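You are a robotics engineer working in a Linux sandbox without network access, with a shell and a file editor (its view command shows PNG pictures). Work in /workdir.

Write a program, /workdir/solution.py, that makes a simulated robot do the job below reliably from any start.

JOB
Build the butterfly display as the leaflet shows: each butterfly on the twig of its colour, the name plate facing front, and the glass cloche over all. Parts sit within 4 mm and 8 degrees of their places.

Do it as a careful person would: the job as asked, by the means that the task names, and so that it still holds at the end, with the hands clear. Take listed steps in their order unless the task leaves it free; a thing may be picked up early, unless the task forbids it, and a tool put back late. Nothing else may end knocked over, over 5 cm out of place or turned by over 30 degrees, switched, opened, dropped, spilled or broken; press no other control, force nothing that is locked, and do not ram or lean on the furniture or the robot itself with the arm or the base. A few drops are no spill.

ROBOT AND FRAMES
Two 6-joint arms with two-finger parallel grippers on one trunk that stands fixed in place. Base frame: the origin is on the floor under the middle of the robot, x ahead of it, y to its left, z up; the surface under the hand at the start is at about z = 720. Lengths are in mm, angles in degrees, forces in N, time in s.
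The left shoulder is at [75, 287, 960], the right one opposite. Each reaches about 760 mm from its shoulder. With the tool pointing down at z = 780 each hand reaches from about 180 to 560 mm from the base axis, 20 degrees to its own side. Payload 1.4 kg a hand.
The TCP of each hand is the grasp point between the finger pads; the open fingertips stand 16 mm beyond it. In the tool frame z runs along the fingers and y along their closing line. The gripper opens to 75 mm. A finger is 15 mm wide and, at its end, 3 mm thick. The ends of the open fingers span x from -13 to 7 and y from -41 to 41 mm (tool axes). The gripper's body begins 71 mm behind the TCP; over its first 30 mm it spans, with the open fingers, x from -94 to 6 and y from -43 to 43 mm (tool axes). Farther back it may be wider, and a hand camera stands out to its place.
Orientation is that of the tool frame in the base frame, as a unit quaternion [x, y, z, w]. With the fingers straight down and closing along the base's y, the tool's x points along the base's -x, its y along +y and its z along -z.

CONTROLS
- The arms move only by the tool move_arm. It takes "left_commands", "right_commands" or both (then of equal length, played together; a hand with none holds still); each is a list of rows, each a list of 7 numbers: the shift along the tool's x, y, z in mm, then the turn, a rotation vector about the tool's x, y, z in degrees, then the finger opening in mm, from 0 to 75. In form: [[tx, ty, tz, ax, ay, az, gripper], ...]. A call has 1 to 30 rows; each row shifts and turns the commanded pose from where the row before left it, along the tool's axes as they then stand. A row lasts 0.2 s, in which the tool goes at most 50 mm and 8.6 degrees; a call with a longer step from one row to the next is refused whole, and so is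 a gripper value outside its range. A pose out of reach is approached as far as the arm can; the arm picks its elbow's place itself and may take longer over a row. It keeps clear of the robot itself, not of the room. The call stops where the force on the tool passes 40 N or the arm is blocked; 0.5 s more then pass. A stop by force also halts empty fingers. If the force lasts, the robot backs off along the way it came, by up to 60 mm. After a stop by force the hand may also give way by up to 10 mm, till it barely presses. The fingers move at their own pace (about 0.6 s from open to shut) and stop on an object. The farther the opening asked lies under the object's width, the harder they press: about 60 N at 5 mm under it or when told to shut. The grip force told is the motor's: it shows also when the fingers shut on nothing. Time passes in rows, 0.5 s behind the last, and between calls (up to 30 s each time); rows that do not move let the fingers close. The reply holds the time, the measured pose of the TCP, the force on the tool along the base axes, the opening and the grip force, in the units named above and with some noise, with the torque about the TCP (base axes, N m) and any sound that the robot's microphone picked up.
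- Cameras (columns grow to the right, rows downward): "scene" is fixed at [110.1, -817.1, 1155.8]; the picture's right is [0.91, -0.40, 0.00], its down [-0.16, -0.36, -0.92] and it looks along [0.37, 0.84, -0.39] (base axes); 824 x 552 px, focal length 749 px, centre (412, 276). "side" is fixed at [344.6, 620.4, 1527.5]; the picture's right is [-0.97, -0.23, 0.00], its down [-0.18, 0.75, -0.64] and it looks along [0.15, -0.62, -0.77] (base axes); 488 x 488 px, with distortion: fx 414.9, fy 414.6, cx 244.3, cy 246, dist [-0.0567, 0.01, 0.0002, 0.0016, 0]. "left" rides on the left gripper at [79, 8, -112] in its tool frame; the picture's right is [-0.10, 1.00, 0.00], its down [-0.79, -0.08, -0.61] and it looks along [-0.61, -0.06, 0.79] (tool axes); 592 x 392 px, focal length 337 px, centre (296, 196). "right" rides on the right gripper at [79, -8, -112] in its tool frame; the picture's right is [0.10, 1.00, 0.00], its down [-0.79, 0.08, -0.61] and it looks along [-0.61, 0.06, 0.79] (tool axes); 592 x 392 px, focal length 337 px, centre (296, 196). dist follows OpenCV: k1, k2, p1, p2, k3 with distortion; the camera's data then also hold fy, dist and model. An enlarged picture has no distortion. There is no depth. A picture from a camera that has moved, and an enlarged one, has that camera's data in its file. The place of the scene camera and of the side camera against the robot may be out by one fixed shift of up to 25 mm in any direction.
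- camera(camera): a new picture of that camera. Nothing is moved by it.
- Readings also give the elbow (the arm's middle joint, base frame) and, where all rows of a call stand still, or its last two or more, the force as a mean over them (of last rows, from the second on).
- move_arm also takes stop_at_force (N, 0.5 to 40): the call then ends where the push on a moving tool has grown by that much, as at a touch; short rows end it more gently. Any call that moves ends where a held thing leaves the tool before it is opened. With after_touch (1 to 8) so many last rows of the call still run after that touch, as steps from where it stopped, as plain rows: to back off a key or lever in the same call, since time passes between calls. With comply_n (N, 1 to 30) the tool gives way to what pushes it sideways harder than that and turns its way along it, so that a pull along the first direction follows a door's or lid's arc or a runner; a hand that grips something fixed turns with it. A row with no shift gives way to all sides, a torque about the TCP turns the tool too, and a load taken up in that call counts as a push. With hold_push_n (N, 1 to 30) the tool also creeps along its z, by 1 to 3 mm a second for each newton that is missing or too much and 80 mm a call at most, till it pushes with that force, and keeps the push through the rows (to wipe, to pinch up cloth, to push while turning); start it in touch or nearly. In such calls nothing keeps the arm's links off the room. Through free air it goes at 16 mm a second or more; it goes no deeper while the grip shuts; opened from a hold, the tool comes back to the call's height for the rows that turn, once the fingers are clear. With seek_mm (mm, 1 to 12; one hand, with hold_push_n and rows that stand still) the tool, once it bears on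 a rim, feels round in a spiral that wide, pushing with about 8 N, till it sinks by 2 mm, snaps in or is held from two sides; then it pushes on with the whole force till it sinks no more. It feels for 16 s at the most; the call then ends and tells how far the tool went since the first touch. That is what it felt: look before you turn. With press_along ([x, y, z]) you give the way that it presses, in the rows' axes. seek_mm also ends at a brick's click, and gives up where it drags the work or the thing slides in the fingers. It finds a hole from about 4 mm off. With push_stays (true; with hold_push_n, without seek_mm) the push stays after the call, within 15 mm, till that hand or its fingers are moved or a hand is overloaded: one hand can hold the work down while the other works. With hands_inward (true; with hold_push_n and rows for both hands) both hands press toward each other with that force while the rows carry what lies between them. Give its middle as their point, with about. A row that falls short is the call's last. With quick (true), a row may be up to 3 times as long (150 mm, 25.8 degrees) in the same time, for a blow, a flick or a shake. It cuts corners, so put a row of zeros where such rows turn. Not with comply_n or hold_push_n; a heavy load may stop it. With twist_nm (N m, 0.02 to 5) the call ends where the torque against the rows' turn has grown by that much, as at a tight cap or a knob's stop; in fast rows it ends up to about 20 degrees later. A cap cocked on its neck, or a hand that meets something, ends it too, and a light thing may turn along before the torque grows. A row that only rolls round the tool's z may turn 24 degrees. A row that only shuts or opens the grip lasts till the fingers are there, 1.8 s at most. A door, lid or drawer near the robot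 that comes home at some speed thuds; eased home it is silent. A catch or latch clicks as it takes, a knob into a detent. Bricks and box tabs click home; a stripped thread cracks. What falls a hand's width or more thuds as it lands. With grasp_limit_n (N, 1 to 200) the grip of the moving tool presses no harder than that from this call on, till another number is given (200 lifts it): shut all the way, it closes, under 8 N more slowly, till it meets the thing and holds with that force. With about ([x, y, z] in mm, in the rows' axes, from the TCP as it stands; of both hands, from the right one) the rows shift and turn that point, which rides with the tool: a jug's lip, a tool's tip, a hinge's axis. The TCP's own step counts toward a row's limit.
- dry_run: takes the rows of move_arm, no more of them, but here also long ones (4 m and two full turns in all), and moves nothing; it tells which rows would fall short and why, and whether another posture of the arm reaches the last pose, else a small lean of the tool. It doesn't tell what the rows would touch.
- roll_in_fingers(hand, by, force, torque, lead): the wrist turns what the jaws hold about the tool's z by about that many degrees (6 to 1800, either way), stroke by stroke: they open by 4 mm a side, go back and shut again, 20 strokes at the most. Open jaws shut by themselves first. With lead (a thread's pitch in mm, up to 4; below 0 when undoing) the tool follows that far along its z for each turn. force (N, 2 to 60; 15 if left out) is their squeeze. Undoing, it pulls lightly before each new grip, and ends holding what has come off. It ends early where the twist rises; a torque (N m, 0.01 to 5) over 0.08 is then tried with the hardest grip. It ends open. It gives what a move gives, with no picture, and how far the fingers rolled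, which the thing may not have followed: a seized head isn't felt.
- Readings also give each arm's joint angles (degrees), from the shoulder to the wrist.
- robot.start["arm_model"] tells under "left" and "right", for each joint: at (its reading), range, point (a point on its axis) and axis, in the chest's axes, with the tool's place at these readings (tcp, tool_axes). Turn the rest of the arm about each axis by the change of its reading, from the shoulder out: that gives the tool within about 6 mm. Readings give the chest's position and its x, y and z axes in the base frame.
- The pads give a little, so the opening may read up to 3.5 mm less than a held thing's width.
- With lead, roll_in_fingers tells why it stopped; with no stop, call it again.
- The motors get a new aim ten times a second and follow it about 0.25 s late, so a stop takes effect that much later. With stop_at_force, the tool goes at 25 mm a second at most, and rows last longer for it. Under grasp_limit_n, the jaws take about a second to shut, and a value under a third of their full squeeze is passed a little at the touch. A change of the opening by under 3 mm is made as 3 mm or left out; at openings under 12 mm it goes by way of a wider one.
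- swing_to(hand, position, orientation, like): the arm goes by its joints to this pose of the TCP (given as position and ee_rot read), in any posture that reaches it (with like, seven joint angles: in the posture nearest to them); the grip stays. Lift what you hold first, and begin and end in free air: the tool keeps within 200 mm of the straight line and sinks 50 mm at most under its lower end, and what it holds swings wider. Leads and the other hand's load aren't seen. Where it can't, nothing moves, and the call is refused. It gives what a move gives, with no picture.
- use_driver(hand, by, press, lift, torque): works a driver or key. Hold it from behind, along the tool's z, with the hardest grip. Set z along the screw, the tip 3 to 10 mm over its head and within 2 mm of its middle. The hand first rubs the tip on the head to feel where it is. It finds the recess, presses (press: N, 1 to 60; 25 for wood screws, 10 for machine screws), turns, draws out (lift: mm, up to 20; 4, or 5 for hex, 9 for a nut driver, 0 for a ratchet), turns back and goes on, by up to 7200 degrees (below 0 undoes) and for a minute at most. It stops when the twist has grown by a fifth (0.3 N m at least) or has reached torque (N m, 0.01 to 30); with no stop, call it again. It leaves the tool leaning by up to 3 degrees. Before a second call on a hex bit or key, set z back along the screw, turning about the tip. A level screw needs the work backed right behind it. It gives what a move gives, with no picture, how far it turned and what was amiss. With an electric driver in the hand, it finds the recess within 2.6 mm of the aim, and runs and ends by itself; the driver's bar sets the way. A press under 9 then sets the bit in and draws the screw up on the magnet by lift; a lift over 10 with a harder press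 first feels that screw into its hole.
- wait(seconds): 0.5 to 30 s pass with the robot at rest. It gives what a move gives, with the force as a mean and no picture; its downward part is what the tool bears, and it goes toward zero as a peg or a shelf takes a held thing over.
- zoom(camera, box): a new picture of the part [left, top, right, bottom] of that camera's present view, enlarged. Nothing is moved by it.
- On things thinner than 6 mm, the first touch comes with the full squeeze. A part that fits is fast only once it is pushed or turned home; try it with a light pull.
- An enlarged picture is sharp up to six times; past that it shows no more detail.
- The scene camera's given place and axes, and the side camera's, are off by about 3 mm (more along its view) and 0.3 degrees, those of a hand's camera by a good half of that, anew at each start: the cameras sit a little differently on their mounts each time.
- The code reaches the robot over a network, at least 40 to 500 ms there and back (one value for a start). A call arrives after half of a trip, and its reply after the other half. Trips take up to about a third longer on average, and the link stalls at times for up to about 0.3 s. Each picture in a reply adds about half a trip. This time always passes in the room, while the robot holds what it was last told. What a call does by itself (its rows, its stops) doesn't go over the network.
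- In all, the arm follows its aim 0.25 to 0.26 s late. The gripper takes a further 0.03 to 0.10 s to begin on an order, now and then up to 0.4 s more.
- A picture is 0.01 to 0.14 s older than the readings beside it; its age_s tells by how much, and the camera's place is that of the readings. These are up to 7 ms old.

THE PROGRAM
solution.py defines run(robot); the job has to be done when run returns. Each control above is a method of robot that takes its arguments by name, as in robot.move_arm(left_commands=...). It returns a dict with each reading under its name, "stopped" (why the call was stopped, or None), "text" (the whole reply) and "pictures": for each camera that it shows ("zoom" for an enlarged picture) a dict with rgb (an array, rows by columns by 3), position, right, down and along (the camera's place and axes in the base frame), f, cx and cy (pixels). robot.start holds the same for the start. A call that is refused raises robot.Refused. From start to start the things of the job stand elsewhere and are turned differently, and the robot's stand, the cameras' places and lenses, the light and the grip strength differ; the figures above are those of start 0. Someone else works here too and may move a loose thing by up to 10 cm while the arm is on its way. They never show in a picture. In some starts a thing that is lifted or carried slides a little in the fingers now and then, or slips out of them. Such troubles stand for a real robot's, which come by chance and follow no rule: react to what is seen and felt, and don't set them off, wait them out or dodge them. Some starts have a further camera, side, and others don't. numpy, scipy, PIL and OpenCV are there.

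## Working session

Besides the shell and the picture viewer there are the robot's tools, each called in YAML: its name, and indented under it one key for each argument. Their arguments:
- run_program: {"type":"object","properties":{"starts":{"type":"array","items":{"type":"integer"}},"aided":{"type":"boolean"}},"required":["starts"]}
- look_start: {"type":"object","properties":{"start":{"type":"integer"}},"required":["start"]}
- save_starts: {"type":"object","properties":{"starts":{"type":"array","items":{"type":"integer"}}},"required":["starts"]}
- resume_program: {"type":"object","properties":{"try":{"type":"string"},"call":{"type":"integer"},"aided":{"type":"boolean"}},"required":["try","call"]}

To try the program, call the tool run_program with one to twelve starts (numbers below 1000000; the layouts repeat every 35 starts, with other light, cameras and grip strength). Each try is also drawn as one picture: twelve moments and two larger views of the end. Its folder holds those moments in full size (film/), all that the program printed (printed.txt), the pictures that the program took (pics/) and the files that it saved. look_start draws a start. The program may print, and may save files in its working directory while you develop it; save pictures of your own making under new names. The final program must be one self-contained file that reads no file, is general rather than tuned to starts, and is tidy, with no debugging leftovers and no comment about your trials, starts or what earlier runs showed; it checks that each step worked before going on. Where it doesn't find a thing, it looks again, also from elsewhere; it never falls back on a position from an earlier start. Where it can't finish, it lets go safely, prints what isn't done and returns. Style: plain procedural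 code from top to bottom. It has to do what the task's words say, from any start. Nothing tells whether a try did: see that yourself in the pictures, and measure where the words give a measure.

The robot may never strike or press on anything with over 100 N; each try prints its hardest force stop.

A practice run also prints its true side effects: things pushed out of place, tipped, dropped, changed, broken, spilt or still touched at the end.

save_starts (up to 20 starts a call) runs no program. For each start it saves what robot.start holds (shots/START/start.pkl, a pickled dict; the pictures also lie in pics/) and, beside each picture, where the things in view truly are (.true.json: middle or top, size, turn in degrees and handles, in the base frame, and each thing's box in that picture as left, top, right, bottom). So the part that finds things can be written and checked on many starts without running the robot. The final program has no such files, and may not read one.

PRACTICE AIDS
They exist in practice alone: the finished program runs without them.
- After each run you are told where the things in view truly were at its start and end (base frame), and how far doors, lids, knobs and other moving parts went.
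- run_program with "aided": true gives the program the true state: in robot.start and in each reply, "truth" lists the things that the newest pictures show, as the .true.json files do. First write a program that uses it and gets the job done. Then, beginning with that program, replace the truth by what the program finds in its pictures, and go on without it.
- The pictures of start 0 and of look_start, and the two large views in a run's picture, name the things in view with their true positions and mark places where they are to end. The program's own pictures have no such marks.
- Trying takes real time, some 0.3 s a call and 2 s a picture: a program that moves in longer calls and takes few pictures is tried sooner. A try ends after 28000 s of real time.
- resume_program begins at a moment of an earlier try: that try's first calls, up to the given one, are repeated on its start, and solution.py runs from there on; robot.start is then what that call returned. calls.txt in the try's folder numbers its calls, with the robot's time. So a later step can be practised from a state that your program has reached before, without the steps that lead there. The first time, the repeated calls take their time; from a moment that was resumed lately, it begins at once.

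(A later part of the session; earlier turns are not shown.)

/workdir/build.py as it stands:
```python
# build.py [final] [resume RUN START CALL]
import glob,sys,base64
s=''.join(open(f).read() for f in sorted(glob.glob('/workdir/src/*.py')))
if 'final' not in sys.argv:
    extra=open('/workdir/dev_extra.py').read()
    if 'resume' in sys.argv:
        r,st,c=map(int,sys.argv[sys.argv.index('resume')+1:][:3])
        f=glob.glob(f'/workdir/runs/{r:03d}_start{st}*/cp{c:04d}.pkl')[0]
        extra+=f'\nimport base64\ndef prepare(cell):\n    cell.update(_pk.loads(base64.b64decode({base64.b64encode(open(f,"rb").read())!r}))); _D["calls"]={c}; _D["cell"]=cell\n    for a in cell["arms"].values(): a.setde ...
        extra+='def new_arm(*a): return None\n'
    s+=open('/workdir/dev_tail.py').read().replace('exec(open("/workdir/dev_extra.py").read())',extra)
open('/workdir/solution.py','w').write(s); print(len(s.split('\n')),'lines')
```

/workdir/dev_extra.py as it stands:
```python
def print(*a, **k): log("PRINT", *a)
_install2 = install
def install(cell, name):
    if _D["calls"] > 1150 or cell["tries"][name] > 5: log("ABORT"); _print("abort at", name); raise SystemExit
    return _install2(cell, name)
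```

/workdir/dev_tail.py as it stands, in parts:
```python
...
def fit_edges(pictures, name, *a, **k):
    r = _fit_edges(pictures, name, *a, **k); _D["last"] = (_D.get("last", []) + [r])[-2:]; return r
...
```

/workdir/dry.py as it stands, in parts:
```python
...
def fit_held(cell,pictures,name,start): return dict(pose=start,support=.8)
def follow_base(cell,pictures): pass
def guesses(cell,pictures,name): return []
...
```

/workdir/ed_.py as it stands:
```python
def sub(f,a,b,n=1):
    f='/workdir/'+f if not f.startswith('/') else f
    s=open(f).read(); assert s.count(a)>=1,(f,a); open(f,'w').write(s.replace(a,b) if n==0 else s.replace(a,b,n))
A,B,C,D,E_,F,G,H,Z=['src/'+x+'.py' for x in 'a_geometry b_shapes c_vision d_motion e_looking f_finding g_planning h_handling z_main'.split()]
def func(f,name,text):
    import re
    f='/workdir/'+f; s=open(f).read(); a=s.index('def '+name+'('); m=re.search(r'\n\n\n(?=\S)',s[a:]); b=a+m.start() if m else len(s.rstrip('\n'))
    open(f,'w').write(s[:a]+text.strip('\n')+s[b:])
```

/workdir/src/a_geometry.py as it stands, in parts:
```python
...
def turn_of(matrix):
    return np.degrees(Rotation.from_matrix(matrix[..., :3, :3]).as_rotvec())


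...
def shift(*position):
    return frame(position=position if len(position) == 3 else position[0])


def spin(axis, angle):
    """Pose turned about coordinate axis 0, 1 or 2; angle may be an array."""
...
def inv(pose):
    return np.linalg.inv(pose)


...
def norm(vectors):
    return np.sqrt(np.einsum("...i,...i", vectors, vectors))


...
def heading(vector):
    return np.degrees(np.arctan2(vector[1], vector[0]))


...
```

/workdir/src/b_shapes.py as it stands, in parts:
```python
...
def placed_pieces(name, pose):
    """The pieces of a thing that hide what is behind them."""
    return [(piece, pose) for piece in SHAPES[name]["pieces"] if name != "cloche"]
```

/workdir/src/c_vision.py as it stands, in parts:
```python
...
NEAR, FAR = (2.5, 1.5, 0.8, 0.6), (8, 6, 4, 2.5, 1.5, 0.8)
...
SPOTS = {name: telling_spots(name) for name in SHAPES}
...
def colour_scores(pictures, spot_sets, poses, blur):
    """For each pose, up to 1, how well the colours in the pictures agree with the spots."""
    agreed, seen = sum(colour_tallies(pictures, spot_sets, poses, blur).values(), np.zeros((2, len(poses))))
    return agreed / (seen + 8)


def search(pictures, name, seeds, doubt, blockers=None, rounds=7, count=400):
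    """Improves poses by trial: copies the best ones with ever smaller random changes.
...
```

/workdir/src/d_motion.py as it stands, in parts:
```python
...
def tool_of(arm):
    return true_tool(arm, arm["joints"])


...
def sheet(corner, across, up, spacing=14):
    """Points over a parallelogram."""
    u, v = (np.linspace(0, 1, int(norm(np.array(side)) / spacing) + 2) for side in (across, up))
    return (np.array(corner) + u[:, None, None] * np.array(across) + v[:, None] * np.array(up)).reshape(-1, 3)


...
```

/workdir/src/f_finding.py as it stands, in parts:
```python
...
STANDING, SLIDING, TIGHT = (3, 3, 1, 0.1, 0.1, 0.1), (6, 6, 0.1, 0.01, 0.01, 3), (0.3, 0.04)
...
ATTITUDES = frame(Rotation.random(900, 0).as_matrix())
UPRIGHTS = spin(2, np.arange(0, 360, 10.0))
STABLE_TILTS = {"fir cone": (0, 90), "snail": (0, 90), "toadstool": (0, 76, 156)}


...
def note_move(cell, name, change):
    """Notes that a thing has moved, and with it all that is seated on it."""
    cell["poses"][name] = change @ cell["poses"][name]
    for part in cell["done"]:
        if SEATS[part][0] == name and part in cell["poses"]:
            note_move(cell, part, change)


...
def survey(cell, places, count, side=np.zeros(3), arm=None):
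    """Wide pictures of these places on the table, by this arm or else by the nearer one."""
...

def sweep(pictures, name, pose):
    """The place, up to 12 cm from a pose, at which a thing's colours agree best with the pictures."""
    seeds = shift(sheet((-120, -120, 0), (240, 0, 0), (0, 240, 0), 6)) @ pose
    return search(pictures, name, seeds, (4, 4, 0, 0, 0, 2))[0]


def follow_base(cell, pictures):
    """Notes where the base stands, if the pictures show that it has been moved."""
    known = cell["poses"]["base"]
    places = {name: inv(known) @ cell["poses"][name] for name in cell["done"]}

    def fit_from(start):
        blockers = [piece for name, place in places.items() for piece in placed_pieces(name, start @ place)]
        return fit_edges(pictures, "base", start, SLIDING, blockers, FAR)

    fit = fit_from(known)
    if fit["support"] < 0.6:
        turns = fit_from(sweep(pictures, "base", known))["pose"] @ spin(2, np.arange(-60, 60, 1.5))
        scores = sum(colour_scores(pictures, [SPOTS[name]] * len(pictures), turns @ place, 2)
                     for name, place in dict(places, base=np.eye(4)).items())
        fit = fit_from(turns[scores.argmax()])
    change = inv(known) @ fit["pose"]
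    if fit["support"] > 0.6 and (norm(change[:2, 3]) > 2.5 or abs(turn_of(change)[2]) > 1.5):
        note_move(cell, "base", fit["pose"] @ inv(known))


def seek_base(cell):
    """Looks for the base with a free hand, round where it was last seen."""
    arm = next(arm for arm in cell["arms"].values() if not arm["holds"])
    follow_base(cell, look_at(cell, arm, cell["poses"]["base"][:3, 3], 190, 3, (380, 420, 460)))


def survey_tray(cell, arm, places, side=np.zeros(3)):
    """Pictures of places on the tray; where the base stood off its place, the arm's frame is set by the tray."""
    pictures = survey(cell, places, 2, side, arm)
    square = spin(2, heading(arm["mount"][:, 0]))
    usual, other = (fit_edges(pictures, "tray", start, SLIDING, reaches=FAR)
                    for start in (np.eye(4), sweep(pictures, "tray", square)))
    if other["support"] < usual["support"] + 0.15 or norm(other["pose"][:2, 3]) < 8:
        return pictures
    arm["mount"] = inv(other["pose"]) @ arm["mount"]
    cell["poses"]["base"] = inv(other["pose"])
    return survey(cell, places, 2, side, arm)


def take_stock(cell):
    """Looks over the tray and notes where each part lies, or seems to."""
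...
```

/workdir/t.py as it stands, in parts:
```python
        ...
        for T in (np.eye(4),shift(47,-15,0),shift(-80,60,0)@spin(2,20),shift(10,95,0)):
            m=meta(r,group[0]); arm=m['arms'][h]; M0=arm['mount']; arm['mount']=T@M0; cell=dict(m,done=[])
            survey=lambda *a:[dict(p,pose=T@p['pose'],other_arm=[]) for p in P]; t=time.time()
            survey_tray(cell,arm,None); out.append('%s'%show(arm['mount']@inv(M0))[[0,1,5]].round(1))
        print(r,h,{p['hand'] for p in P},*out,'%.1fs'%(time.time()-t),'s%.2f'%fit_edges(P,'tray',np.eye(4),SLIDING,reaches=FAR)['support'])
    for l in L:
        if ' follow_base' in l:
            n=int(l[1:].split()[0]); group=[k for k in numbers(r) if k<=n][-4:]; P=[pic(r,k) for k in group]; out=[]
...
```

```bash
cd /workdir && export OMP_NUM_THREADS=1 && cat > e.py <<'EOF'
from ed_ import *
s=open(F).read()
a=s.index('def sweep('); b=s.index('def follow_base(')
open(F,'w').write(s[:a]+s[b:])
sub(F,'''UPRIGHTS = spin(2, np.arange(0, 360, 10.0))
''','''UPRIGHTS = spin(2, np.arange(0, 360, 10.0))
SWEEP = shift(sheet((-120, -120, 0), (240, 0, 0), (0, 240, 0), 6))
''')
func(F,'follow_base','''
def follow_base(cell, pictures):
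    """Notes where the base stands, if the pictures show that it has been moved; tells whether they show it."""
    known = cell["poses"]["base"]
    places = {name: inv(known) @ cell["poses"][name] for name in cell["done"]}

    def fit_from(start):
        blockers = [piece for name, place in places.items() for piece in placed_pieces(name, start @ place)]
        return fit_edges(pictures, "base", start, SLIDING, blockers, FAR)

    def best_of(poses):
        scores = sum(colour_scores(pictures, [SPOTS[name]] * len(pictures), poses @ place, 2)
                     for name, place in dict(places, base=np.eye(4)).items())
        return poses[scores.argmax()]

    fit = fit_from(known)
    if fit["support"] < 0.6:
        fit = fit_from(best_of(SWEEP @ known))
        fit = fit_from(best_of(fit["pose"] @ spin(2, np.arange(-60, 60, 1.5))))
    change = inv(known) @ fit["pose"]
    if fit["support"] > 0.6 and (norm(change[:2, 3]) > 2.5 or abs(turn_of(change)[2]) > 1.5):
        note_move(cell, "base", fit["pose"] @ inv(known))
    return fit["support"] > 0.6
''')
func(F,'survey_tray','''
def survey_tray(cell, arm, places, side=np.zeros(3)):
    """Pictures of places on the tray; where the base stood off its place, the arm's frame is set by the tray."""
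    pictures = survey(cell, places, 2, side, arm)
    swept = search(pictures, "tray", SWEEP @ spin(2, heading(arm["mount"][:, 0])), (4, 4, 0, 0, 0, 2))[0]
    fits = [fit_edges(pictures, "tray", start, SLIDING, reaches=FAR)
            for start in (np.eye(4), inv(cell["poses"]["base"]), swept)]
    best = max(fits, key=lambda fit: fit["support"])
    if best["support"] < fits[0]["support"] + 0.15 or norm(best["pose"][:2, 3]) < 8:
        return pictures
    arm["mount"] = inv(best["pose"]) @ arm["mount"]
    cell["poses"]["base"] = inv(best["pose"])
    return survey(cell, places, 2, side, arm)
''')
EOF
python3 e.py && python3 build.py && grep -n "sweep" dev_tail.py dry.py; sed -i "s/cell=dict(m,done=\[\])/cell=dict(m,done=[]); cell['poses']['base']=inv(T) if h=='right' else np.eye(4)/" t.py; python3 t.py
```

```text
2277 lines
(21, 0) left {'left'} [ 0. -0.  0.] [ 1.8 -2.2  0.1] [ 1.8 -2.2  0.1] [ 1.8 -2.2  0.1] 0.9s s0.82
(21, 0) right {'right'} [ 0.  0. -0.] [-0.4  0.6 -0.1] [-0.4  0.6 -0.1] [-0.4  0.6 -0.1] 0.8s s0.73
  base 4 [-0.5  0.5 -0.3] [-0.5  0.5 -0.2] [-0.5  0.5 -0.1] 1.2s
  base 9 [-0.2 -0.1 -0.1] [-80.  60.  20.] [-0.2 -0.1 -0.2] 2.3s
  base 15 [-0.5  0.3 -0.1] [-0.5  0.3 -0.1] [-0.3  0.4 -0.2] 3.2s
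(21, 18) left {'left'} [ 0.  0. -0.] [ 0.4 -1.   0. ] [ 0.3 -1.   0. ] [ 0.3 -1.   0. ] 1.0s s0.79
(21, 18) right {'right'} [0. 0. 0.] [-1.2  0.9 -0.2] [-1.2  0.9 -0.2] [-1.2  0.9 -0.2] 0.8s s0.68
  base 4 [-0.9 -0.2 -0. ] [-80.  60.  20.] [-1.1 -0.2  0.1] 1.2s
(20, 7) left {'left', 'right'} [0. 0. 0.] [-1.4  0.3  0.1] [-1.4  0.3  0.1] [-1.4  0.3  0.1] 1.1s s0.67
(20, 7) right {'right'} [0. 0. 0.] [-0.3  0.3 -0.1] [-0.3  0.3 -0.1] [-0.3  0.3 -0.1] 0.9s s0.73
  base 4 [0.  0.  0.2] [ 0.  -0.   0.2] [0.  0.1 0.1] 1.3s
  base 9 [-0.  -0.1 -0. ] [-80.  60.  20.] [-0.  -0.1 -0.1] 2.4s
  base 15 [ 0.1  0.3 -0.1] [-80.  60.  20.] [ 0.1  0.3 -0.1] 3.7s
(20, 15) left {'left'} [0. 0. 0.] [-0.4 -1.1  0.1] [-0.4 -1.1  0.1] [-0.4 -1.1  0.1] 1.0s s0.77
(20, 15) right {'right'} [0. 0. 0.] [-0.8  1.2 -0. ] [-0.8  1.2 -0. ] [-0.8  1.2 -0. ] 0.9s s0.71
  base 4 [-0.9 -0.1 -0.3] [-0.8 -0.1 -0.3] [-0.9 -0.1 -0.3] 1.2s
  base 9 [-0.6 -0.4  0. ] [-80.  60.  20.] [-0.5 -0.4 -0. ] 2.3s
```

```bash
cd /workdir && export OMP_NUM_THREADS=1 && cat dry.py && cat dev_tail.py
```

```text
# offline flow test: kinematic fake robot, stubbed vision.  dry.py cellfile...
exec(open("/workdir/devlib.py").read())
import traceback
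G=globals()
class Fake:
    class Refused(Exception): pass
    def __init__(s,cell): s.cell=cell; s.cmd={h:a['command'].copy() for h,a in cell['arms'].items()}; s.read={h:links(h,a['joints'])[-1] for h,a in cell['arms'].items()}; s.w={h:75. for h in HANDS}; s.calls=0; s.rows=0; s.pics=0; s.worst=[]
    def move_arm(s,left_commands=None,right_commands=None,**k):
        h='left' if left_commands else 'right'; rows=left_commands or right_commands; s.calls+=1; s.rows+=len(rows); arm=s.cell['arms'][h]
        assert len(rows)<=30
        for r in rows:
            assert norm(np.array(r[:3]))<=50 and norm(np.array(r[3:6]))<=8.6 and 0<=r[6]<=75,r
            s.cmd[h]=s.cmd[h]@twist(np.array(r[:6])); s.w[h]=r[6] if r[6]>0 else arm['gripped']-(0 if arm['holds'] else 1)
        j=joints_for(h,s.cmd[h]); assert joint_room(j)>-4,j
        out=dict(stopped=None,text='')
        s.read[h]=links(h,j-arm['friction']+give(arm,j))[-1]
        for x in HANDS: out.update({x+'_position':s.read[x][:3,3],x+'_ee_rot':Rotation.from_matrix(s.read[x][:3,:3]).as_quat(),x+'_width':s.w[x]})
        return out
def photograph(cell,arm,point,radius):
    cell['robot'].pics+=1
    return dict(pose=tool_of(arm)@arm['camera'],other_arm=[])
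def match(cell,pictures,name,pose,doubt,slack=None): return pose,0.8
def registered(cell,pictures,host,blockers=()): return pictures
def fit_held(cell,pictures,name,start): return dict(pose=start,support=.8)
def follow_base(cell,pictures): pass
def guesses(cell,pictures,name): return []
def desc(T):
    y=heading(T[:,1])-90; d=spin(2,-y)@T
    return '%s y%.0f p%.0f'%((T@[0,0,12,1])[:3].round().astype(int),wrap(y),np.degrees(np.arctan2(d[0,2],-d[2,2])))
_plan=plan
def plan(cell,name,regrip=False):
    t=time.time(); m=_plan(cell,name,regrip)
    OUT.append('%s %.0f%s %s'%(name[:4],m['merit']+20,m['hand'][0],desc(m['tool']).split('] ')[1])+('' if m['final'] else ' ->STOP%s t%.0f'%(middle_of(name,m['end']).round(),tilt_of(m['end'])))+(' %.0fs'%(time.time()-t) if time.time()-t>3 else '')); return m
def print(*a): OUT.append('<<'+' '.join(map(str,a))+'>>')
OUT=[]
import builtins
def load(f):
    cell=pickle.load(open(f,'rb')); cell.update(hints={},tries=dict.fromkeys(SEATS,0)); cell.setdefault('done',[])
    for a in cell['arms'].values(): a.setdefault('gripped',0); a.setdefault('lead',np.zeros(2)); a.setdefault('command',links(a['hand'],a['joints'])[-1]); a.setdefault('drift',np.zeros(3)); a.setdefault('aim',a['joints']); a.setdefault('friction',np.zeros(6)); a.setdefault('watched',np.zeros(3))
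    cell['robot']=Fake(cell); return cell
def go(cell,steps=STEPS):
    due=[]; t=time.time(); OUT.clear()
    try:
        for step in steps:
            due+=step; complete(cell,due)
            if len(step)>1: review(cell)
        for a in cell['arms'].values(): stand_back(cell,a)
    except Trouble as e: print('STOP',e)
    except Exception: print(traceback.format_exc()[-700:])
    r=cell['robot']; return '%.0fs calls %d rows %d pics %d: '%(time.time()-t,r.calls,r.rows,r.pics)+' | '.join(OUT)
if __name__=='__main__':
    for f in sys.argv[1:]:
        if '/' in f and not f.endswith('pkl'): r,s=map(int,f.split('/')); f=sorted(glob.glob(rundir((r,s))+'/cp*.pkl'))[0]
        elif not f.endswith('pkl'): f=f'v/cell{f}.pkl'
        builtins.print(f[-24:],go(load(f)),flush=True)


# ======================================================= development logging
import pickle as _pk, time as _tm, traceback as _tb, os as _os
np.set_printoptions(precision=2, suppress=True, linewidth=200)
_D = dict(n=0, calls=0, t0=_tm.time(), time=0, cell=None)
_LOG = open("log.txt", "w", buffering=1)
import builtins as _bi
def log(*a): _bi.print("[%d %.0fs]" % (_D["calls"], _D["time"]), *a, file=_LOG)
def _show(pose): return np.r_[pose[:3, 3], turn_of(pose)]
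class _Proxy:
    def __init__(s, r): s.r = r; s.start = r.start; s.Refused = r.Refused
    def __getattr__(s, name):
        def f(**k):
            r = getattr(s.r, name)(**k); _D["calls"] += 1; _D["reply"] = r; _D["time"] = r.get("time", _D["time"])
            if name == "move_arm":
                h = "left" if "left_commands" in k else "right"
                _D.setdefault("moves", []).append((_D["calls"], h, k, {a: b for a, b in r.items() if a != "pictures"}, _D["cell"]["arms"][h]["command"].copy()))
                odd = [l for l in r["text"].split("\n") if ":" not in l or any(w in l.lower() for w in ("reach", "short", "sound", "heard", "thud", "click", "seek", "felt"))]
                if r["stopped"] or odd: log("   !", h, r["stopped"], odd)
            return r
        return f
_PIECES = {id(p): i for i, p in enumerate([*FINGERS[-1], *FINGERS[1], *PALM, *ARM_PIECES.values()])}
_photograph = photograph
def photograph(cell, arm, point, radius):
    p = _photograph(cell, arm, point, radius); p["n"] = _D["calls"]; shot = _D["reply"]["pictures"]["zoom"]
    cv2.imwrite("p%04d.png" % p["n"], shot["rgb"][:, :, ::-1])
    _pk.dump(dict(shot={a: b for a, b in shot.items() if a != "rgb"}, pose=p["pose"], hand=arm["hand"], point=point, radius=radius, arms=cell["arms"], poses=cell["poses"],
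                  blockers=[(_PIECES[id(a)], p["pose"] @ b) for a, b in p["fingers"]] + [(_PIECES[id(a)], b) for a, b in p["other_arm"]]), open("p%04d.pkl" % p["n"], "wb"))
    return p
def _trace(name, fmt):
    g = globals().get(name)
    if g is None: return
    def f(*a, **k):
        t = _tm.time()
        try: r = g(*a, **k)
        except Trouble as e: log(name, "TROUBLE", e); raise
        try: log(name, fmt(r, *a, **k), "(%.1fs)" % (_tm.time() - t))
        except Exception as e: log(name, "fmt error", repr(e))
        return r
    globals()[name] = f
def _record(pictures, name, pose):
    _D.setdefault("fits", []).append((_D["calls"], [p.get("n") for p in pictures], [dict(name=name, pose=pose)], [p["pose"] for p in pictures]))
    return "#%d %s" % (len(_D["fits"]) - 1, [p.get("n") for p in pictures])
_fit_edges = fit_edges
def fit_edges(pictures, name, *a, **k):
    r = _fit_edges(pictures, name, *a, **k); _D["last"] = (_D.get("last", []) + [r])[-2:]; return r
def _match_text(r, cell, pictures, name, pose, doubt, slack=None):
    f = [f for f in _D["last"] if np.allclose(f["pose"], r[0])][0]
    return "%s %s %s d%s r%.2f s%.2f" % (_record(f["pictures"], name, r[0]), name, _show(r[0]).round(1), np.r_[r[0][:3, 3] - pose[:3, 3], turn_of(r[0] @ inv(pose))].round(1), r[1], f["support"])
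def _reg_text(r, cell, pictures, host, blockers=()):
    if r is None: return "%s %s NONE" % (_record(pictures, host, cell["poses"][host]), host)
    c = cell["poses"][host][:3, 3]
    return "%s %s s%.2f tilt %.1f yaw %.1f %s" % (_record(r, host, cell["poses"][host]), host, _D["last"][-1]["support"], tilt_of(cell["poses"][host]), turn_of(cell["poses"][host])[2], " ".join(str((apply(a["pose"] @ inv(b["pose"]), c) - c).round(1)) for a, b in zip(r, pictures)))
_match = match
_trace("match", _match_text)
_trace("registered", _reg_text)
_trace("fit_held", lambda r, cell, pictures, name, start: "%s s%.2f d%s" % (_record(r["pictures"], name, r["pose"]).split(" [")[0], r["support"], _show(inv(start) @ r["pose"]).round(1)))
_trace("observe", lambda r, cell, arm, host, place: "off %s drift %s" % (_show(inv(cell["poses"][host] @ place) @ r[0]).round(1), r[1].round(1)))
_trace("follow_base", lambda r, cell, pictures: "%s fit %s s%.2f" % (_show(cell["poses"]["base"]).round(1), _show(_D["last"][-1]["pose"]).round(1), _D["last"][-1]["support"]))
_guesses, _loud = guesses, match
def guesses(cell, pictures, name):
    global match
    match = _match
    try: g = _guesses(cell, pictures, name)
    finally: match = _loud
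    log("guesses", name, np.array([x[1] for x in g]), (middle_of(name, g[0][0]).round(), "tilt %.0f" % tilt_of(g[0][0])) if g else None); return g
def _grip_text(T):
    y = heading(T[:, 1]) - 90; d = spin(2, -y) @ T
    return "%s y%.0f p%.0f" % ((T @ [0, 0, 14, 1])[:3].round().astype(int), wrap(y), np.degrees(np.arctan2(d[0, 2], -d[2, 2])))
_trace("plan", lambda m, cell, name, regrip=False: "%s merit %.0f %s %s %s" % (name, m["merit"] + 20, m["hand"], _grip_text(m["tool"]), "" if m["final"] else "STOP %s" % _show(m["end"]).round()))
_trace("take", lambda r, cell, name, move: "width %.1f" % cell["arms"][move["hand"]]["width"])
_trace("sink", lambda r, cell, arm, host, place, entry: "%s" % (held_pose(arm)[:3, 3] - (cell["poses"][host] @ place)[:3, 3]).round(1))
_trace("is_seated", lambda r, cell, name: "%s %s %s" % (name, r, _show(inv(seat_of(cell, name)) @ cell["poses"][name]).round(1)))
for _n in ("put", "locate", "set_down", "review"): _trace(_n, lambda r, *a, **k: "")
_install = install
def install(cell, name):
    _pk.dump({k: v for k, v in cell.items() if k != "robot"}, open("cp%04d.pkl" % _D["calls"], "wb")); log("=====", name)
    return _install(cell, name)
_print = _bi.print
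def print(*a, **k):
    if "file" not in k: log("PRINT", *a)
    _print(*a, **k)
_trace("calibrate", lambda r, cell, arm: (r, arm["hand"], arm["offsets"], arm["lead"], _show(arm["mount"]), _show(inv(arm["lens"]) @ arm["camera"])))
_new_arm = new_arm
_send = send
def send(cell, *a, **k):
    _D["cell"] = cell
    return _send(cell, *a, **k)
exec(open("/workdir/dev_extra.py").read())
_run = run
def run(robot):
    try: _run(_Proxy(robot))
    except SystemExit: pass
    except Exception: log(_tb.format_exc()); print(_tb.format_exc().strip().split("\n")[-1])
    finally:
        _pk.dump({k: _D.get(k) for k in ("fits", "moves")}, open("log.pkl", "wb"))
        print("calls", _D["calls"], "robot time %.0f" % _D["time"], "real %.0f" % (_tm.time() - _D["t0"]), "cpu %.0f" % _tm.process_time(), "rss", __import__("resource").getrusage(0).ru_maxrss // 1024)
```

```bash
cd /workdir && export OMP_NUM_THREADS=1 && python3 - <<'EOF'
from ed_ import *
sub('dry.py',"return dict(pose=tool_of(arm)@arm['camera'],other_arm=[])","return dict(pose=tool_of(arm)@arm['camera'],other_arm=[],adrift=False)")
sub('dry.py',"dict(pose=start,support=.8)","dict(pose=start,support=.8,found=np.array([80.,80]),sought=np.array([90.,90]))")
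EOF
ls v/cell*.pkl; ls runs | tail -30; (python3 dry.py 20/0 20/2 > v/o1.txt 2>&1 & python3 dry.py 20/15 21/13 > v/o2.txt 2>&1; wait; cat v/o1.txt v/o2.txt)
```

```text
v/cell1.pkl
v/cell11.pkl
v/cell13.pkl
v/cell15.pkl
v/cell18.pkl
v/cell2.pkl
v/cell7.pkl
012_start2
012_start7
013_start0
014_start0
015_start0
015_start7
016_start0
016_start7
016_start9
017_start0
017_start15
017_start18
017_start2
017_start7
017_start9
018_start7
019_start7
020_start0
020_start15
020_start18
020_start2
020_start7
021_start0
021_start13
021_start18
021_start3
021_start7
022_start0
023_start0
024_start0
ns/020_start0/cp0075.pkl 29s calls 373 rows 2532 pics 252: fir  -0l y-60 p30 | snai -2l y-10 p40 | toad 1l y-180 p-10 | name -1r y90 p0 | lowe 0l y-50 p30 | blue -10r y90 p25 | whit -9r y-90 p-20 | gree -7r y-90 p-20 | oran -6r y90 p15 | uppe 0r y30 p30 | pink -15r y90 p30 | yell -9r y79 p20 | purp -8r y-90 p-20 | teal -5r y-90 p-20 | red  -7r y-90 p-15 | cloc -3l y-50 p70
ns/020_start2/cp0077.pkl 38s calls 397 rows 2733 pics 257: fir  -2r y-10 p40 | snai -3l y-20 p30 | toad -66l y0 p120 ->STOP[-150.  111.  -27.] t76 | toad -1r y-180 p-30 | name -1r y90 p0 | lowe 0r y0 p30 | blue -6r y-90 p-15 | whit -9r y-90 p-20 | gree -11r y-101 p-5 | oran -8r y101 p-5 | uppe -6r y90 p60 | pink -15r y79 p30 | yell -8r y-90 p0 | purp -6r y-90 p-20 | teal -8r y-101 p-15 | red  -7r y-90 p-5 | cloc -3l y-60 p75
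s/020_start15/cp0077.pkl 45s calls 393 rows 2722 pics 257: fir  -72l y0 p135 ->STOP[-150. -125.  -26.] t90 11s | <<fir cone: there is no clear way to where it can be gripped anew; trying again>> | fir  -62l y0 p135 ->STOP[-122.  111.  -26.] t90 | fir  -25l y10 p60 | snai -3l y160 p40 | toad 1l y-160 p-20 | name -1r y90 p0 | lowe -6l y75 p-30 | blue -3r y-79 p-5 | whit -7r y-90 p-20 | gree -3r y-90 p-5 | oran -1r y90 p0 | uppe 1r y135 p-15 | pink -8r y90 p25 | yell -4r y-79 p-5 | purp -6r y-90 p-15 | teal -1r y-90 p-10 | red  -3r y-90 p-15 | cloc -3l y-60 p70
s/021_start13/cp0080.pkl 23s calls 375 rows 2690 pics 252: fir  -0r y-160 p30 | snai -2l y110 p-20 | toad 1l y70 p-30 | name -1r y90 p0 | lowe 1r y90 p20 | blue -3r y-79 p0 | whit -3r y-90 p-15 | gree -1r y-90 p-10 | oran -0r y90 p0 | uppe -11l y-90 p90 | pink -8r y90 p25 | yell -5r y-79 p-5 | purp -3r y-90 p-15 | teal -2r y-90 p-15 | red  -0r y-90 p-5 | cloc -3l y-60 p70
```

```bash
cd /workdir && sed -i 's/> 1150/> 1400/' dev_extra.py && python3 build.py && cp -r src src_025 && df -h . | tail -1 && du -sh runs
```

```text
2277 lines
/dev/vda        252G  4.5G   77G   6% /
2.9G	runs
```

run_program:
  starts: [4,11,14,21,22,24]

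```text
start 4: the program ran to its end; ended at 1505 s after 913 calls; force stops 0; side effects: none; picture: runs/025_start4/film.png
truly, at the start (base frame, mm): round cloche base middle [479.0, -51.0, 747.0], turned -92.0 degrees; lower branch middle [417.0, 142.0, 765.0], turned -92.0 degrees; blue butterfly middle [449.0, -310.0, 763.0], turned -92.0 degrees; orange butterfly middle [522.0, -343.0, 763.0], turned -92.0 degrees; white butterfly middle [372.0, -352.0, 763.0], turned -92.0 degrees; green butterfly middle [528.0, -193.0, 763.0], turned -92.0 degrees; upper branch middle [557.0, 126.0, 768.0], turned -92.0 degrees; yellow butterfly middle [369.0, -427.0, 763.0], turned -92.0 degrees; red butterfly middle [525.0, -268.0, 763.0], turned -92.0 degrees; pink butterfly middle [375.0, -277.0, 763.0], turned -92.0 degrees; teal butterfly middle [446.0, -385.0, 763.0], turned -92.0 degrees; purple butterfly middle [451.0, -235.0, 763.0], turned -92.0 degrees; snail shell middle [451.0, 463.0, 731.0], turned 35.0 degrees; toadstool middle [342.0, 269.0, 750.0], turned -174.0 degrees; fir cone middle [425.0, 340.0, 751.0], turned 113.0 degrees; butterfly name plate middle [339.0, -45.0, 748.0], turned -92.0 degrees
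truly, at the end (base frame, mm): round cloche base middle [479.0, -51.0, 747.0], turned -92.0 degrees; lower branch middle [499.0, -52.0, 784.0], turned -93.0 degrees; blue butterfly middle [487.0, 1.0, 816.0], turned -93.0 degrees; orange butterfly middle [480.0, -104.0, 816.0], turned -93.0 degrees; white butterfly middle [525.0, -29.0, 816.0], turned -93.0 degrees; green butterfly middle [522.0, -80.0, 816.0], turned -93.0 degrees; upper branch middle [480.0, -50.0, 837.0], turned -94.0 degrees; yellow butterfly middle [459.0, -20.0, 870.0], turned -93.0 degrees; red butterfly middle [454.0, -78.0, 870.0], turned -93.0 degrees; pink butterfly middle [506.0, -17.0, 870.0], turned -94.0 degrees; teal butterfly middle [500.0, -87.0, 870.0], turned -94.0 degrees; purple butterfly middle [482.0, -52.0, 889.0], turned -95.0 degrees; snail shell middle [445.0, -49.0, 773.0], turned -64.0 degrees; toadstool middle [446.0, -6.0, 778.0], turned 90.0 degrees; fir cone middle [443.0, -92.0, 779.0], turned -124.0 degrees; butterfly name plate middle [419.0, -49.0, 771.0], turned -92.0 degrees

start 11: the program ran to its end; ended at 1525 s after 857 calls; force stops 0; side effects: none; picture: runs/025_start11/film.png
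truly, at the start (base frame, mm): round cloche base middle [477.0, -49.0, 747.0], turned -91.0 degrees; lower branch middle [318.0, 119.0, 746.0], turned 145.0 degrees; blue butterfly middle [452.0, -308.0, 763.0], turned -91.0 degrees; orange butterfly middle [527.0, -340.0, 763.0], turned -91.0 degrees; white butterfly middle [377.0, -352.0, 763.0], turned -91.0 degrees; green butterfly middle [530.0, -190.0, 763.0], turned -91.0 degrees; upper branch middle [600.0, 137.0, 764.0], turned -125.0 degrees; yellow butterfly middle [375.0, -427.0, 763.0], turned -91.0 degrees; red butterfly middle [528.0, -265.0, 763.0], turned -91.0 degrees; pink butterfly middle [378.0, -277.0, 763.0], turned -91.0 degrees; teal butterfly middle [451.0, -383.0, 763.0], turned -91.0 degrees; purple butterfly middle [454.0, -233.0, 763.0], turned -91.0 degrees; snail shell middle [388.0, 392.0, 744.0], turned 78.0 degrees; toadstool middle [282.0, 268.0, 740.0], turned 41.0 degrees; fir cone middle [489.0, 173.0, 751.0], turned -105.0 degrees; butterfly name plate middle [337.0, -46.0, 748.0], turned -91.0 degrees
truly, at the end (base frame, mm): round cloche base middle [477.0, -49.0, 747.0], turned -91.0 degrees; lower branch middle [497.0, -49.0, 784.0], turned -91.0 degrees; blue butterfly middle [481.0, 1.0, 816.0], turned -92.0 degrees; orange butterfly middle [480.0, -101.0, 816.0], turned -92.0 degrees; white butterfly middle [523.0, -23.0, 816.0], turned -91.0 degrees; green butterfly middle [522.0, -74.0, 816.0], turned -91.0 degrees; upper branch middle [478.0, -49.0, 837.0], turned -91.0 degrees; yellow butterfly middle [453.0, -20.0, 870.0], turned -87.0 degrees; red butterfly middle [452.0, -79.0, 870.0], turned -95.0 degrees; pink butterfly middle [504.0, -14.0, 870.0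], turned -91.0 degrees; teal butterfly middle [502.0, -82.0, 870.0], turned -91.0 degrees; purple butterfly middle [481.0, -49.0, 889.0], turned -93.0 degrees; snail shell middle [443.0, -48.0, 773.0], turned 40.0 degrees; toadstool middle [444.0, -5.0, 778.0], turned 163.0 degrees; fir cone middle [442.0, -91.0, 779.0], turned -157.0 degrees; butterfly name plate middle [417.0, -48.0, 771.0], turned -91.0 degrees

start 14: the program ran to its end; ended at 305 s after 181 calls; force stops 1, the hardest at 46 N; side effects: flutter shell is still touched; picture: runs/025_start14/film.png
truly, at the start (base frame, mm): round cloche base middle [422.0, -100.0, 747.0], turned -90.0 degrees; lower branch middle [353.0, 90.0, 765.0], turned -90.0 degrees; blue butterfly middle [402.0, -360.0, 763.0], turned -90.0 degrees; orange butterfly middle [477.0, -390.0, 763.0], turned -90.0 degrees; white butterfly middle [327.0, -405.0, 763.0], turned -90.0 degrees; green butterfly middle [477.0, -240.0, 763.0], turned -90.0 degrees; upper branch middle [560.0, 96.0, 764.0], turned -104.0 degrees; yellow butterfly middle [327.0, -480.0, 763.0], turned -90.0 degrees; red butterfly middle [477.0, -315.0, 763.0], turned -90.0 degrees; pink butterfly middle [327.0, -330.0, 763.0], turned -90.0 degrees; teal butterfly middle [402.0, -435.0, 763.0], turned -90.0 degrees; purple butterfly middle [402.0, -285.0, 763.0], turned -90.0 degrees; snail shell middle [349.0, 180.0, 744.0], turned -177.0 degrees; toadstool middle [326.0, 427.0, 729.0], turned -167.0 degrees; fir cone middle [274.0, 125.0, 751.0], turned 148.0 degrees; butterfly name plate middle [282.0, -100.0, 748.0], turned -90.0 degrees
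truly, at the end (base frame, mm): round cloche base middle [422.0, -100.0, 747.0], turned -90.0 degrees; lower branch middle [353.0, 90.0, 765.0], turned -90.0 degrees; blue butterfly middle [402.0, -360.0, 763.0], turned -90.0 degrees; orange butterfly middle [477.0, -390.0, 763.0], turned -90.0 degrees; white butterfly middle [327.0, -405.0, 763.0], turned -90.0 degrees; green butterfly middle [477.0, -240.0, 763.0], turned -90.0 degrees; upper branch middle [560.0, 96.0, 764.0], turned -104.0 degrees; yellow butterfly middle [327.0, -480.0, 763.0], turned -90.0 degrees; red butterfly middle [477.0, -315.0, 763.0], turned -90.0 degrees; pink butterfly middle [327.0, -330.0, 763.0], turned -90.0 degrees; teal butterfly middle [402.0, -435.0, 763.0], turned -90.0 degrees; purple butterfly middle [402.0, -285.0, 763.0], turned -90.0 degrees; snail shell middle [389.0, -96.0, 794.0], turned 175.0 degrees; toadstool middle [326.0, 427.0, 729.0], turned -167.0 degrees; fir cone middle [388.0, -142.0, 779.0], turned 179.0 degrees; butterfly name plate middle [282.0, -100.0, 748.0], turned -90.0 degrees

start 21: the program ran to its end; ended at 1390 s after 906 calls; force stops 0; side effects: none; picture: runs/025_start21/film.png
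truly, at the start (base frame, mm): round cloche base middle [481.0, -42.0, 747.0], turned -90.0 degrees; lower branch middle [292.0, 132.0, 743.0], turned 99.0 degrees; blue butterfly middle [462.0, -302.0, 763.0], turned -90.0 degrees; orange butterfly middle [537.0, -332.0, 763.0], turned -90.0 degrees; white butterfly middle [387.0, -348.0, 763.0], turned -90.0 degrees; green butterfly middle [536.0, -182.0, 763.0], turned -90.0 degrees; upper branch middle [504.0, 132.0, 756.0], turned 6.0 degrees; yellow butterfly middle [387.0, -423.0, 763.0], turned -90.0 degrees; red butterfly middle [537.0, -257.0, 763.0], turned -90.0 degrees; pink butterfly middle [387.0, -273.0, 763.0], turned -90.0 degrees; teal butterfly middle [462.0, -377.0, 763.0], turned -90.0 degrees; purple butterfly middle [461.0, -227.0, 763.0], turned -90.0 degrees; snail shell middle [389.0, 436.0, 731.0], turned 172.0 degrees; toadstool middle [423.0, 283.0, 750.0], turned 115.0 degrees; fir cone middle [400.0, 183.0, 751.0], turned 118.0 degrees; butterfly name plate middle [341.0, -43.0, 748.0], turned -90.0 degrees
truly, at the end (base frame, mm): round cloche base middle [481.0, -42.0, 747.0], turned -90.0 degrees; lower branch middle [502.0, -43.0, 784.0], turned -92.0 degrees; blue butterfly middle [487.0, 9.0, 816.0], turned -93.0 degrees; orange butterfly middle [484.0, -95.0, 816.0], turned -90.0 degrees; white butterfly middle [527.0, -18.0, 816.0], turned -93.0 degrees; green butterfly middle [526.0, -71.0, 816.0], turned -91.0 degrees; upper branch middle [483.0, -42.0, 837.0], turned -90.0 degrees; yellow butterfly middle [458.0, -11.0, 870.0], turned -93.0 degrees; red butterfly middle [458.0, -73.0, 870.0], turned -89.0 degrees; pink butterfly middle [508.0, -10.0, 870.0], turned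 -91.0 degrees; teal butterfly middle [505.0, -77.0, 870.0], turned -91.0 degrees; purple butterfly middle [486.0, -41.0, 889.0], turned -90.0 degrees; snail shell middle [447.0, -42.0, 773.0], turned 142.0 degrees; toadstool middle [448.0, 1.0, 778.0], turned -66.0 degrees; fir cone middle [448.0, -85.0, 779.0], turned -3.0 degrees; butterfly name plate middle [421.0, -42.0, 771.0], turned -90.0 degrees

start 22: the program ran to its end; ended at 626 s after 364 calls; force stops 0; side effects: none; picture: runs/025_start22/film.png
truly, at the start (base frame, mm): round cloche base middle [472.0, -100.0, 747.0], turned -90.0 degrees; lower branch middle [305.0, 126.0, 746.0], turned 30.0 degrees; blue butterfly middle [452.0, -360.0, 763.0], turned -90.0 degrees; orange butterfly middle [527.0, -390.0, 763.0], turned -90.0 degrees; white butterfly middle [377.0, -405.0, 763.0], turned -90.0 degrees; green butterfly middle [527.0, -240.0, 763.0], turned -90.0 degrees; upper branch middle [599.0, 89.0, 764.0], turned 46.0 degrees; yellow butterfly middle [377.0, -480.0, 763.0], turned -90.0 degrees; red butterfly middle [527.0, -315.0, 763.0], turned -90.0 degrees; pink butterfly middle [377.0, -330.0, 763.0], turned -90.0 degrees; teal butterfly middle [452.0, -435.0, 763.0], turned -90.0 degrees; purple butterfly middle [452.0, -285.0, 763.0], turned -90.0 degrees; snail shell middle [273.0, 204.0, 731.0], turned 93.0 degrees; toadstool middle [432.0, 142.0, 750.0], turned 84.0 degrees; fir cone middle [439.0, 368.0, 742.0], turned 131.0 degrees; butterfly name plate middle [332.0, -100.0, 748.0], turned -90.0 degrees
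truly, at the end (base frame, mm): round cloche base middle [472.0, -100.0, 747.0], turned -90.0 degrees; lower branch middle [305.0, 126.0, 746.0], turned 30.0 degrees; blue butterfly middle [452.0, -360.0, 763.0], turned -90.0 degrees; orange butterfly middle [527.0, -390.0, 763.0], turned -90.0 degrees; white butterfly middle [377.0, -405.0, 763.0], turned -90.0 degrees; green butterfly middle [527.0, -240.0, 763.0], turned -90.0 degrees; upper branch middle [599.0, 89.0, 764.0], turned 46.0 degrees; yellow butterfly middle [377.0, -480.0, 763.0], turned -90.0 degrees; red butterfly middle [527.0, -315.0, 763.0], turned -90.0 degrees; pink butterfly middle [377.0, -330.0, 763.0], turned -90.0 degrees; teal butterfly middle [452.0, -435.0, 763.0], turned -90.0 degrees; purple butterfly middle [452.0, -285.0, 763.0], turned -90.0 degrees; snail shell middle [487.0, -515.0, 740.0], turned 131.0 degrees; toadstool middle [438.0, -57.0, 778.0], turned 8.0 degrees; fir cone middle [439.0, -144.0, 779.0], turned 149.0 degrees; butterfly name plate middle [412.0, -100.0, 771.0], turned -90.0 degrees
abort at snail

start 24: the program ran to its end; ended at 360 s after 237 calls; force stops 0; side effects: none; picture: runs/025_start24/film.png
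truly, at the start (base frame, mm): round cloche base middle [472.0, -100.0, 747.0], turned -90.0 degrees; lower branch middle [321.0, 47.0, 748.0], turned -175.0 degrees; blue butterfly middle [452.0, -360.0, 763.0], turned -90.0 degrees; orange butterfly middle [527.0, -390.0, 763.0], turned -90.0 degrees; white butterfly middle [377.0, -405.0, 763.0], turned -90.0 degrees; green butterfly middle [527.0, -240.0, 763.0], turned -90.0 degrees; upper branch middle [492.0, 71.0, 754.0], turned 121.0 degrees; yellow butterfly middle [377.0, -480.0, 763.0], turned -90.0 degrees; red butterfly middle [527.0, -315.0, 763.0], turned -90.0 degrees; pink butterfly middle [377.0, -330.0, 763.0], turned -90.0 degrees; teal butterfly middle [452.0, -435.0, 763.0], turned -90.0 degrees; purple butterfly middle [452.0, -285.0, 763.0], turned -90.0 degrees; snail shell middle [324.0, 229.0, 744.0], turned -122.0 degrees; toadstool middle [330.0, 338.0, 750.0], turned -148.0 degrees; fir cone middle [665.0, 131.0, 730.0], turned 90.0 degrees; butterfly name plate middle [332.0, -100.0, 748.0], turned -90.0 degrees
truly, at the end (base frame, mm): round cloche base middle [472.0, -100.0, 747.0], turned -90.0 degrees; lower branch middle [321.0, 47.0, 748.0], turned -175.0 degrees; blue butterfly middle [452.0, -360.0, 763.0], turned -90.0 degrees; orange butterfly middle [527.0, -390.0, 763.0], turned -90.0 degrees; white butterfly middle [377.0, -405.0, 763.0], turned -90.0 degrees; green butterfly middle [527.0, -240.0, 763.0], turned -90.0 degrees; upper branch middle [492.0, 71.0, 754.0], turned 121.0 degrees; yellow butterfly middle [377.0, -480.0, 763.0], turned -90.0 degrees; red butterfly middle [527.0, -315.0, 763.0], turned -90.0 degrees; pink butterfly middle [377.0, -330.0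, 763.0], turned -90.0 degrees; teal butterfly middle [452.0, -435.0, 763.0], turned -90.0 degrees; purple butterfly middle [452.0, -285.0, 763.0], turned -90.0 degrees; snail shell middle [438.0, -100.0, 773.0], turned -47.0 degrees; toadstool middle [438.0, -57.0, 778.0], turned 118.0 degrees; fir cone middle [665.0, 131.0, 730.0], turned 90.0 degrees; butterfly name plate middle [412.0, -100.0, 771.0], turned -90.0 degrees
abort at fir cone
```

```bash
cd /workdir; for s in 4 11 14 21 22 24; do echo "== $s"; cat runs/025_start$s/printed.txt | tail -2; grep -E "PRINT|ABORT|Error| ! " runs/025_start$s/log.txt | cut -c1-170; done
```

```text
== 4
[248 467s]    ! left None ["left hand out of reach, approached as far as the arm can: row 12 (row 12: the arm would meet the robot's body; short by 32.0 mm and 4.0 degree
[756 1240s] PRINT red butterfly: it does not go in; trying again
[913 1504s] PRINT The display is complete.
[913 1504s] PRINT calls 913 robot time 1504 real 1680 cpu 166 rss 485
== 11
[58 109s]    ! left None ["left hand out of reach, approached as far as the arm can: row 10 (row 10: the arm would meet the robot's body; short by 13.0 mm and 7.0 degrees
[857 1525s] PRINT The display is complete.
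[857 1525s] PRINT calls 857 robot time 1525 real 1748 cpu 181 rss 511
== 14
[103 196s]    ! left None ["left hand out of reach, approached as far as the arm can: row 12 (row 12: the arm would meet the robot's body; short by 14.0 mm and 1.0 degree
[140 242s]    ! left stopped in row 2 (left hand): the force on the tool passed its limit at 46 N (the readings are from after the stop); the commanded pose is now the me
[151 263s] PRINT snail: it has turned in the fingers; trying again
[179 300s] PRINT snail: it does not go in; trying again
[180 302s] PRINT snail: a pose is out of the left arm's reach
[180 302s] PRINT Stopped: a pose is out of the left arm's reach.
[180 302s] PRINT The left hand is not clear: there is no place to set it down.
[181 305s] PRINT Not done: snail, toadstool, name plate, lower branch, blue butterfly, white butterfly, green butterfly, orange butterfly, upper branch, pink butterfly, y
[181 305s] PRINT calls 181 robot time 305 real 360 cpu 63 rss 490
== 21
[109 198s] PRINT fir cone: it does not sit in the fingers as expected; trying again
[381 606s] PRINT white butterfly: it does not go in; trying again
[398 627s] PRINT white butterfly: it does not go in; trying again
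[906 1390s] PRINT The display is complete.
[906 1390s] PRINT calls 906 robot time 1390 real 1613 cpu 200 rss 500
== 22
abort at snail
[58 89s]    ! left None ["left hand out of reach, approached as far as the arm can: row 9 (row 9: the arm would meet the robot's body; short by 4.0 mm and 2.0 degrees)"]
[130 228s] PRINT snail: it is no longer where it was
[142 256s] PRINT snail: it is no longer where it was
[176 313s] PRINT snail: it does not go in; trying again
[196 338s] PRINT snail: its own hand's camera does not make out the base; trying again
[198 341s] PRINT snail: no grip reaches both the part and its seat; trying again
[199 344s] PRINT snail: no grip reaches both the part and its seat; trying again
[200 347s] PRINT snail: no grip reaches both the part and its seat; trying again
[201 350s] PRINT snail: no grip reaches both the part and its seat; trying again
[201 350s] PRINT snail: no grip reaches both the part and its seat; trying again
[219 400s] PRINT snail: it is no longer where it was
[295 514s]    ! left None ["left hand out of reach, approached as far as the arm can: row 13 (row 13: the arm would meet the robot's body; short by 43.0 mm and 4.0 degree
[364 626s] ABORT
[364 626s] PRINT calls 364 robot time 626 real 646 cpu 109 rss 505
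== 24
abort at fir cone
[81 148s] PRINT fir cone: no grip reaches both the part and its seat
[87 154s] PRINT fir cone: no grip reaches both the part and its seat
[93 160s] PRINT fir cone: no grip reaches both the part and its seat
[99 166s] PRINT fir cone: no grip reaches both the part and its seat
[208 331s]    ! left None ["left hand out of reach, approached as far as the arm can: row 12 (row 12: the arm would meet the robot's body; short by 7.0 mm and 1.0 degrees
[237 360s] PRINT fir cone: no grip reaches both the part and its seat
[237 360s] ABORT
[237 360s] PRINT calls 237 robot time 360 real 397 cpu 70 rss 494
```

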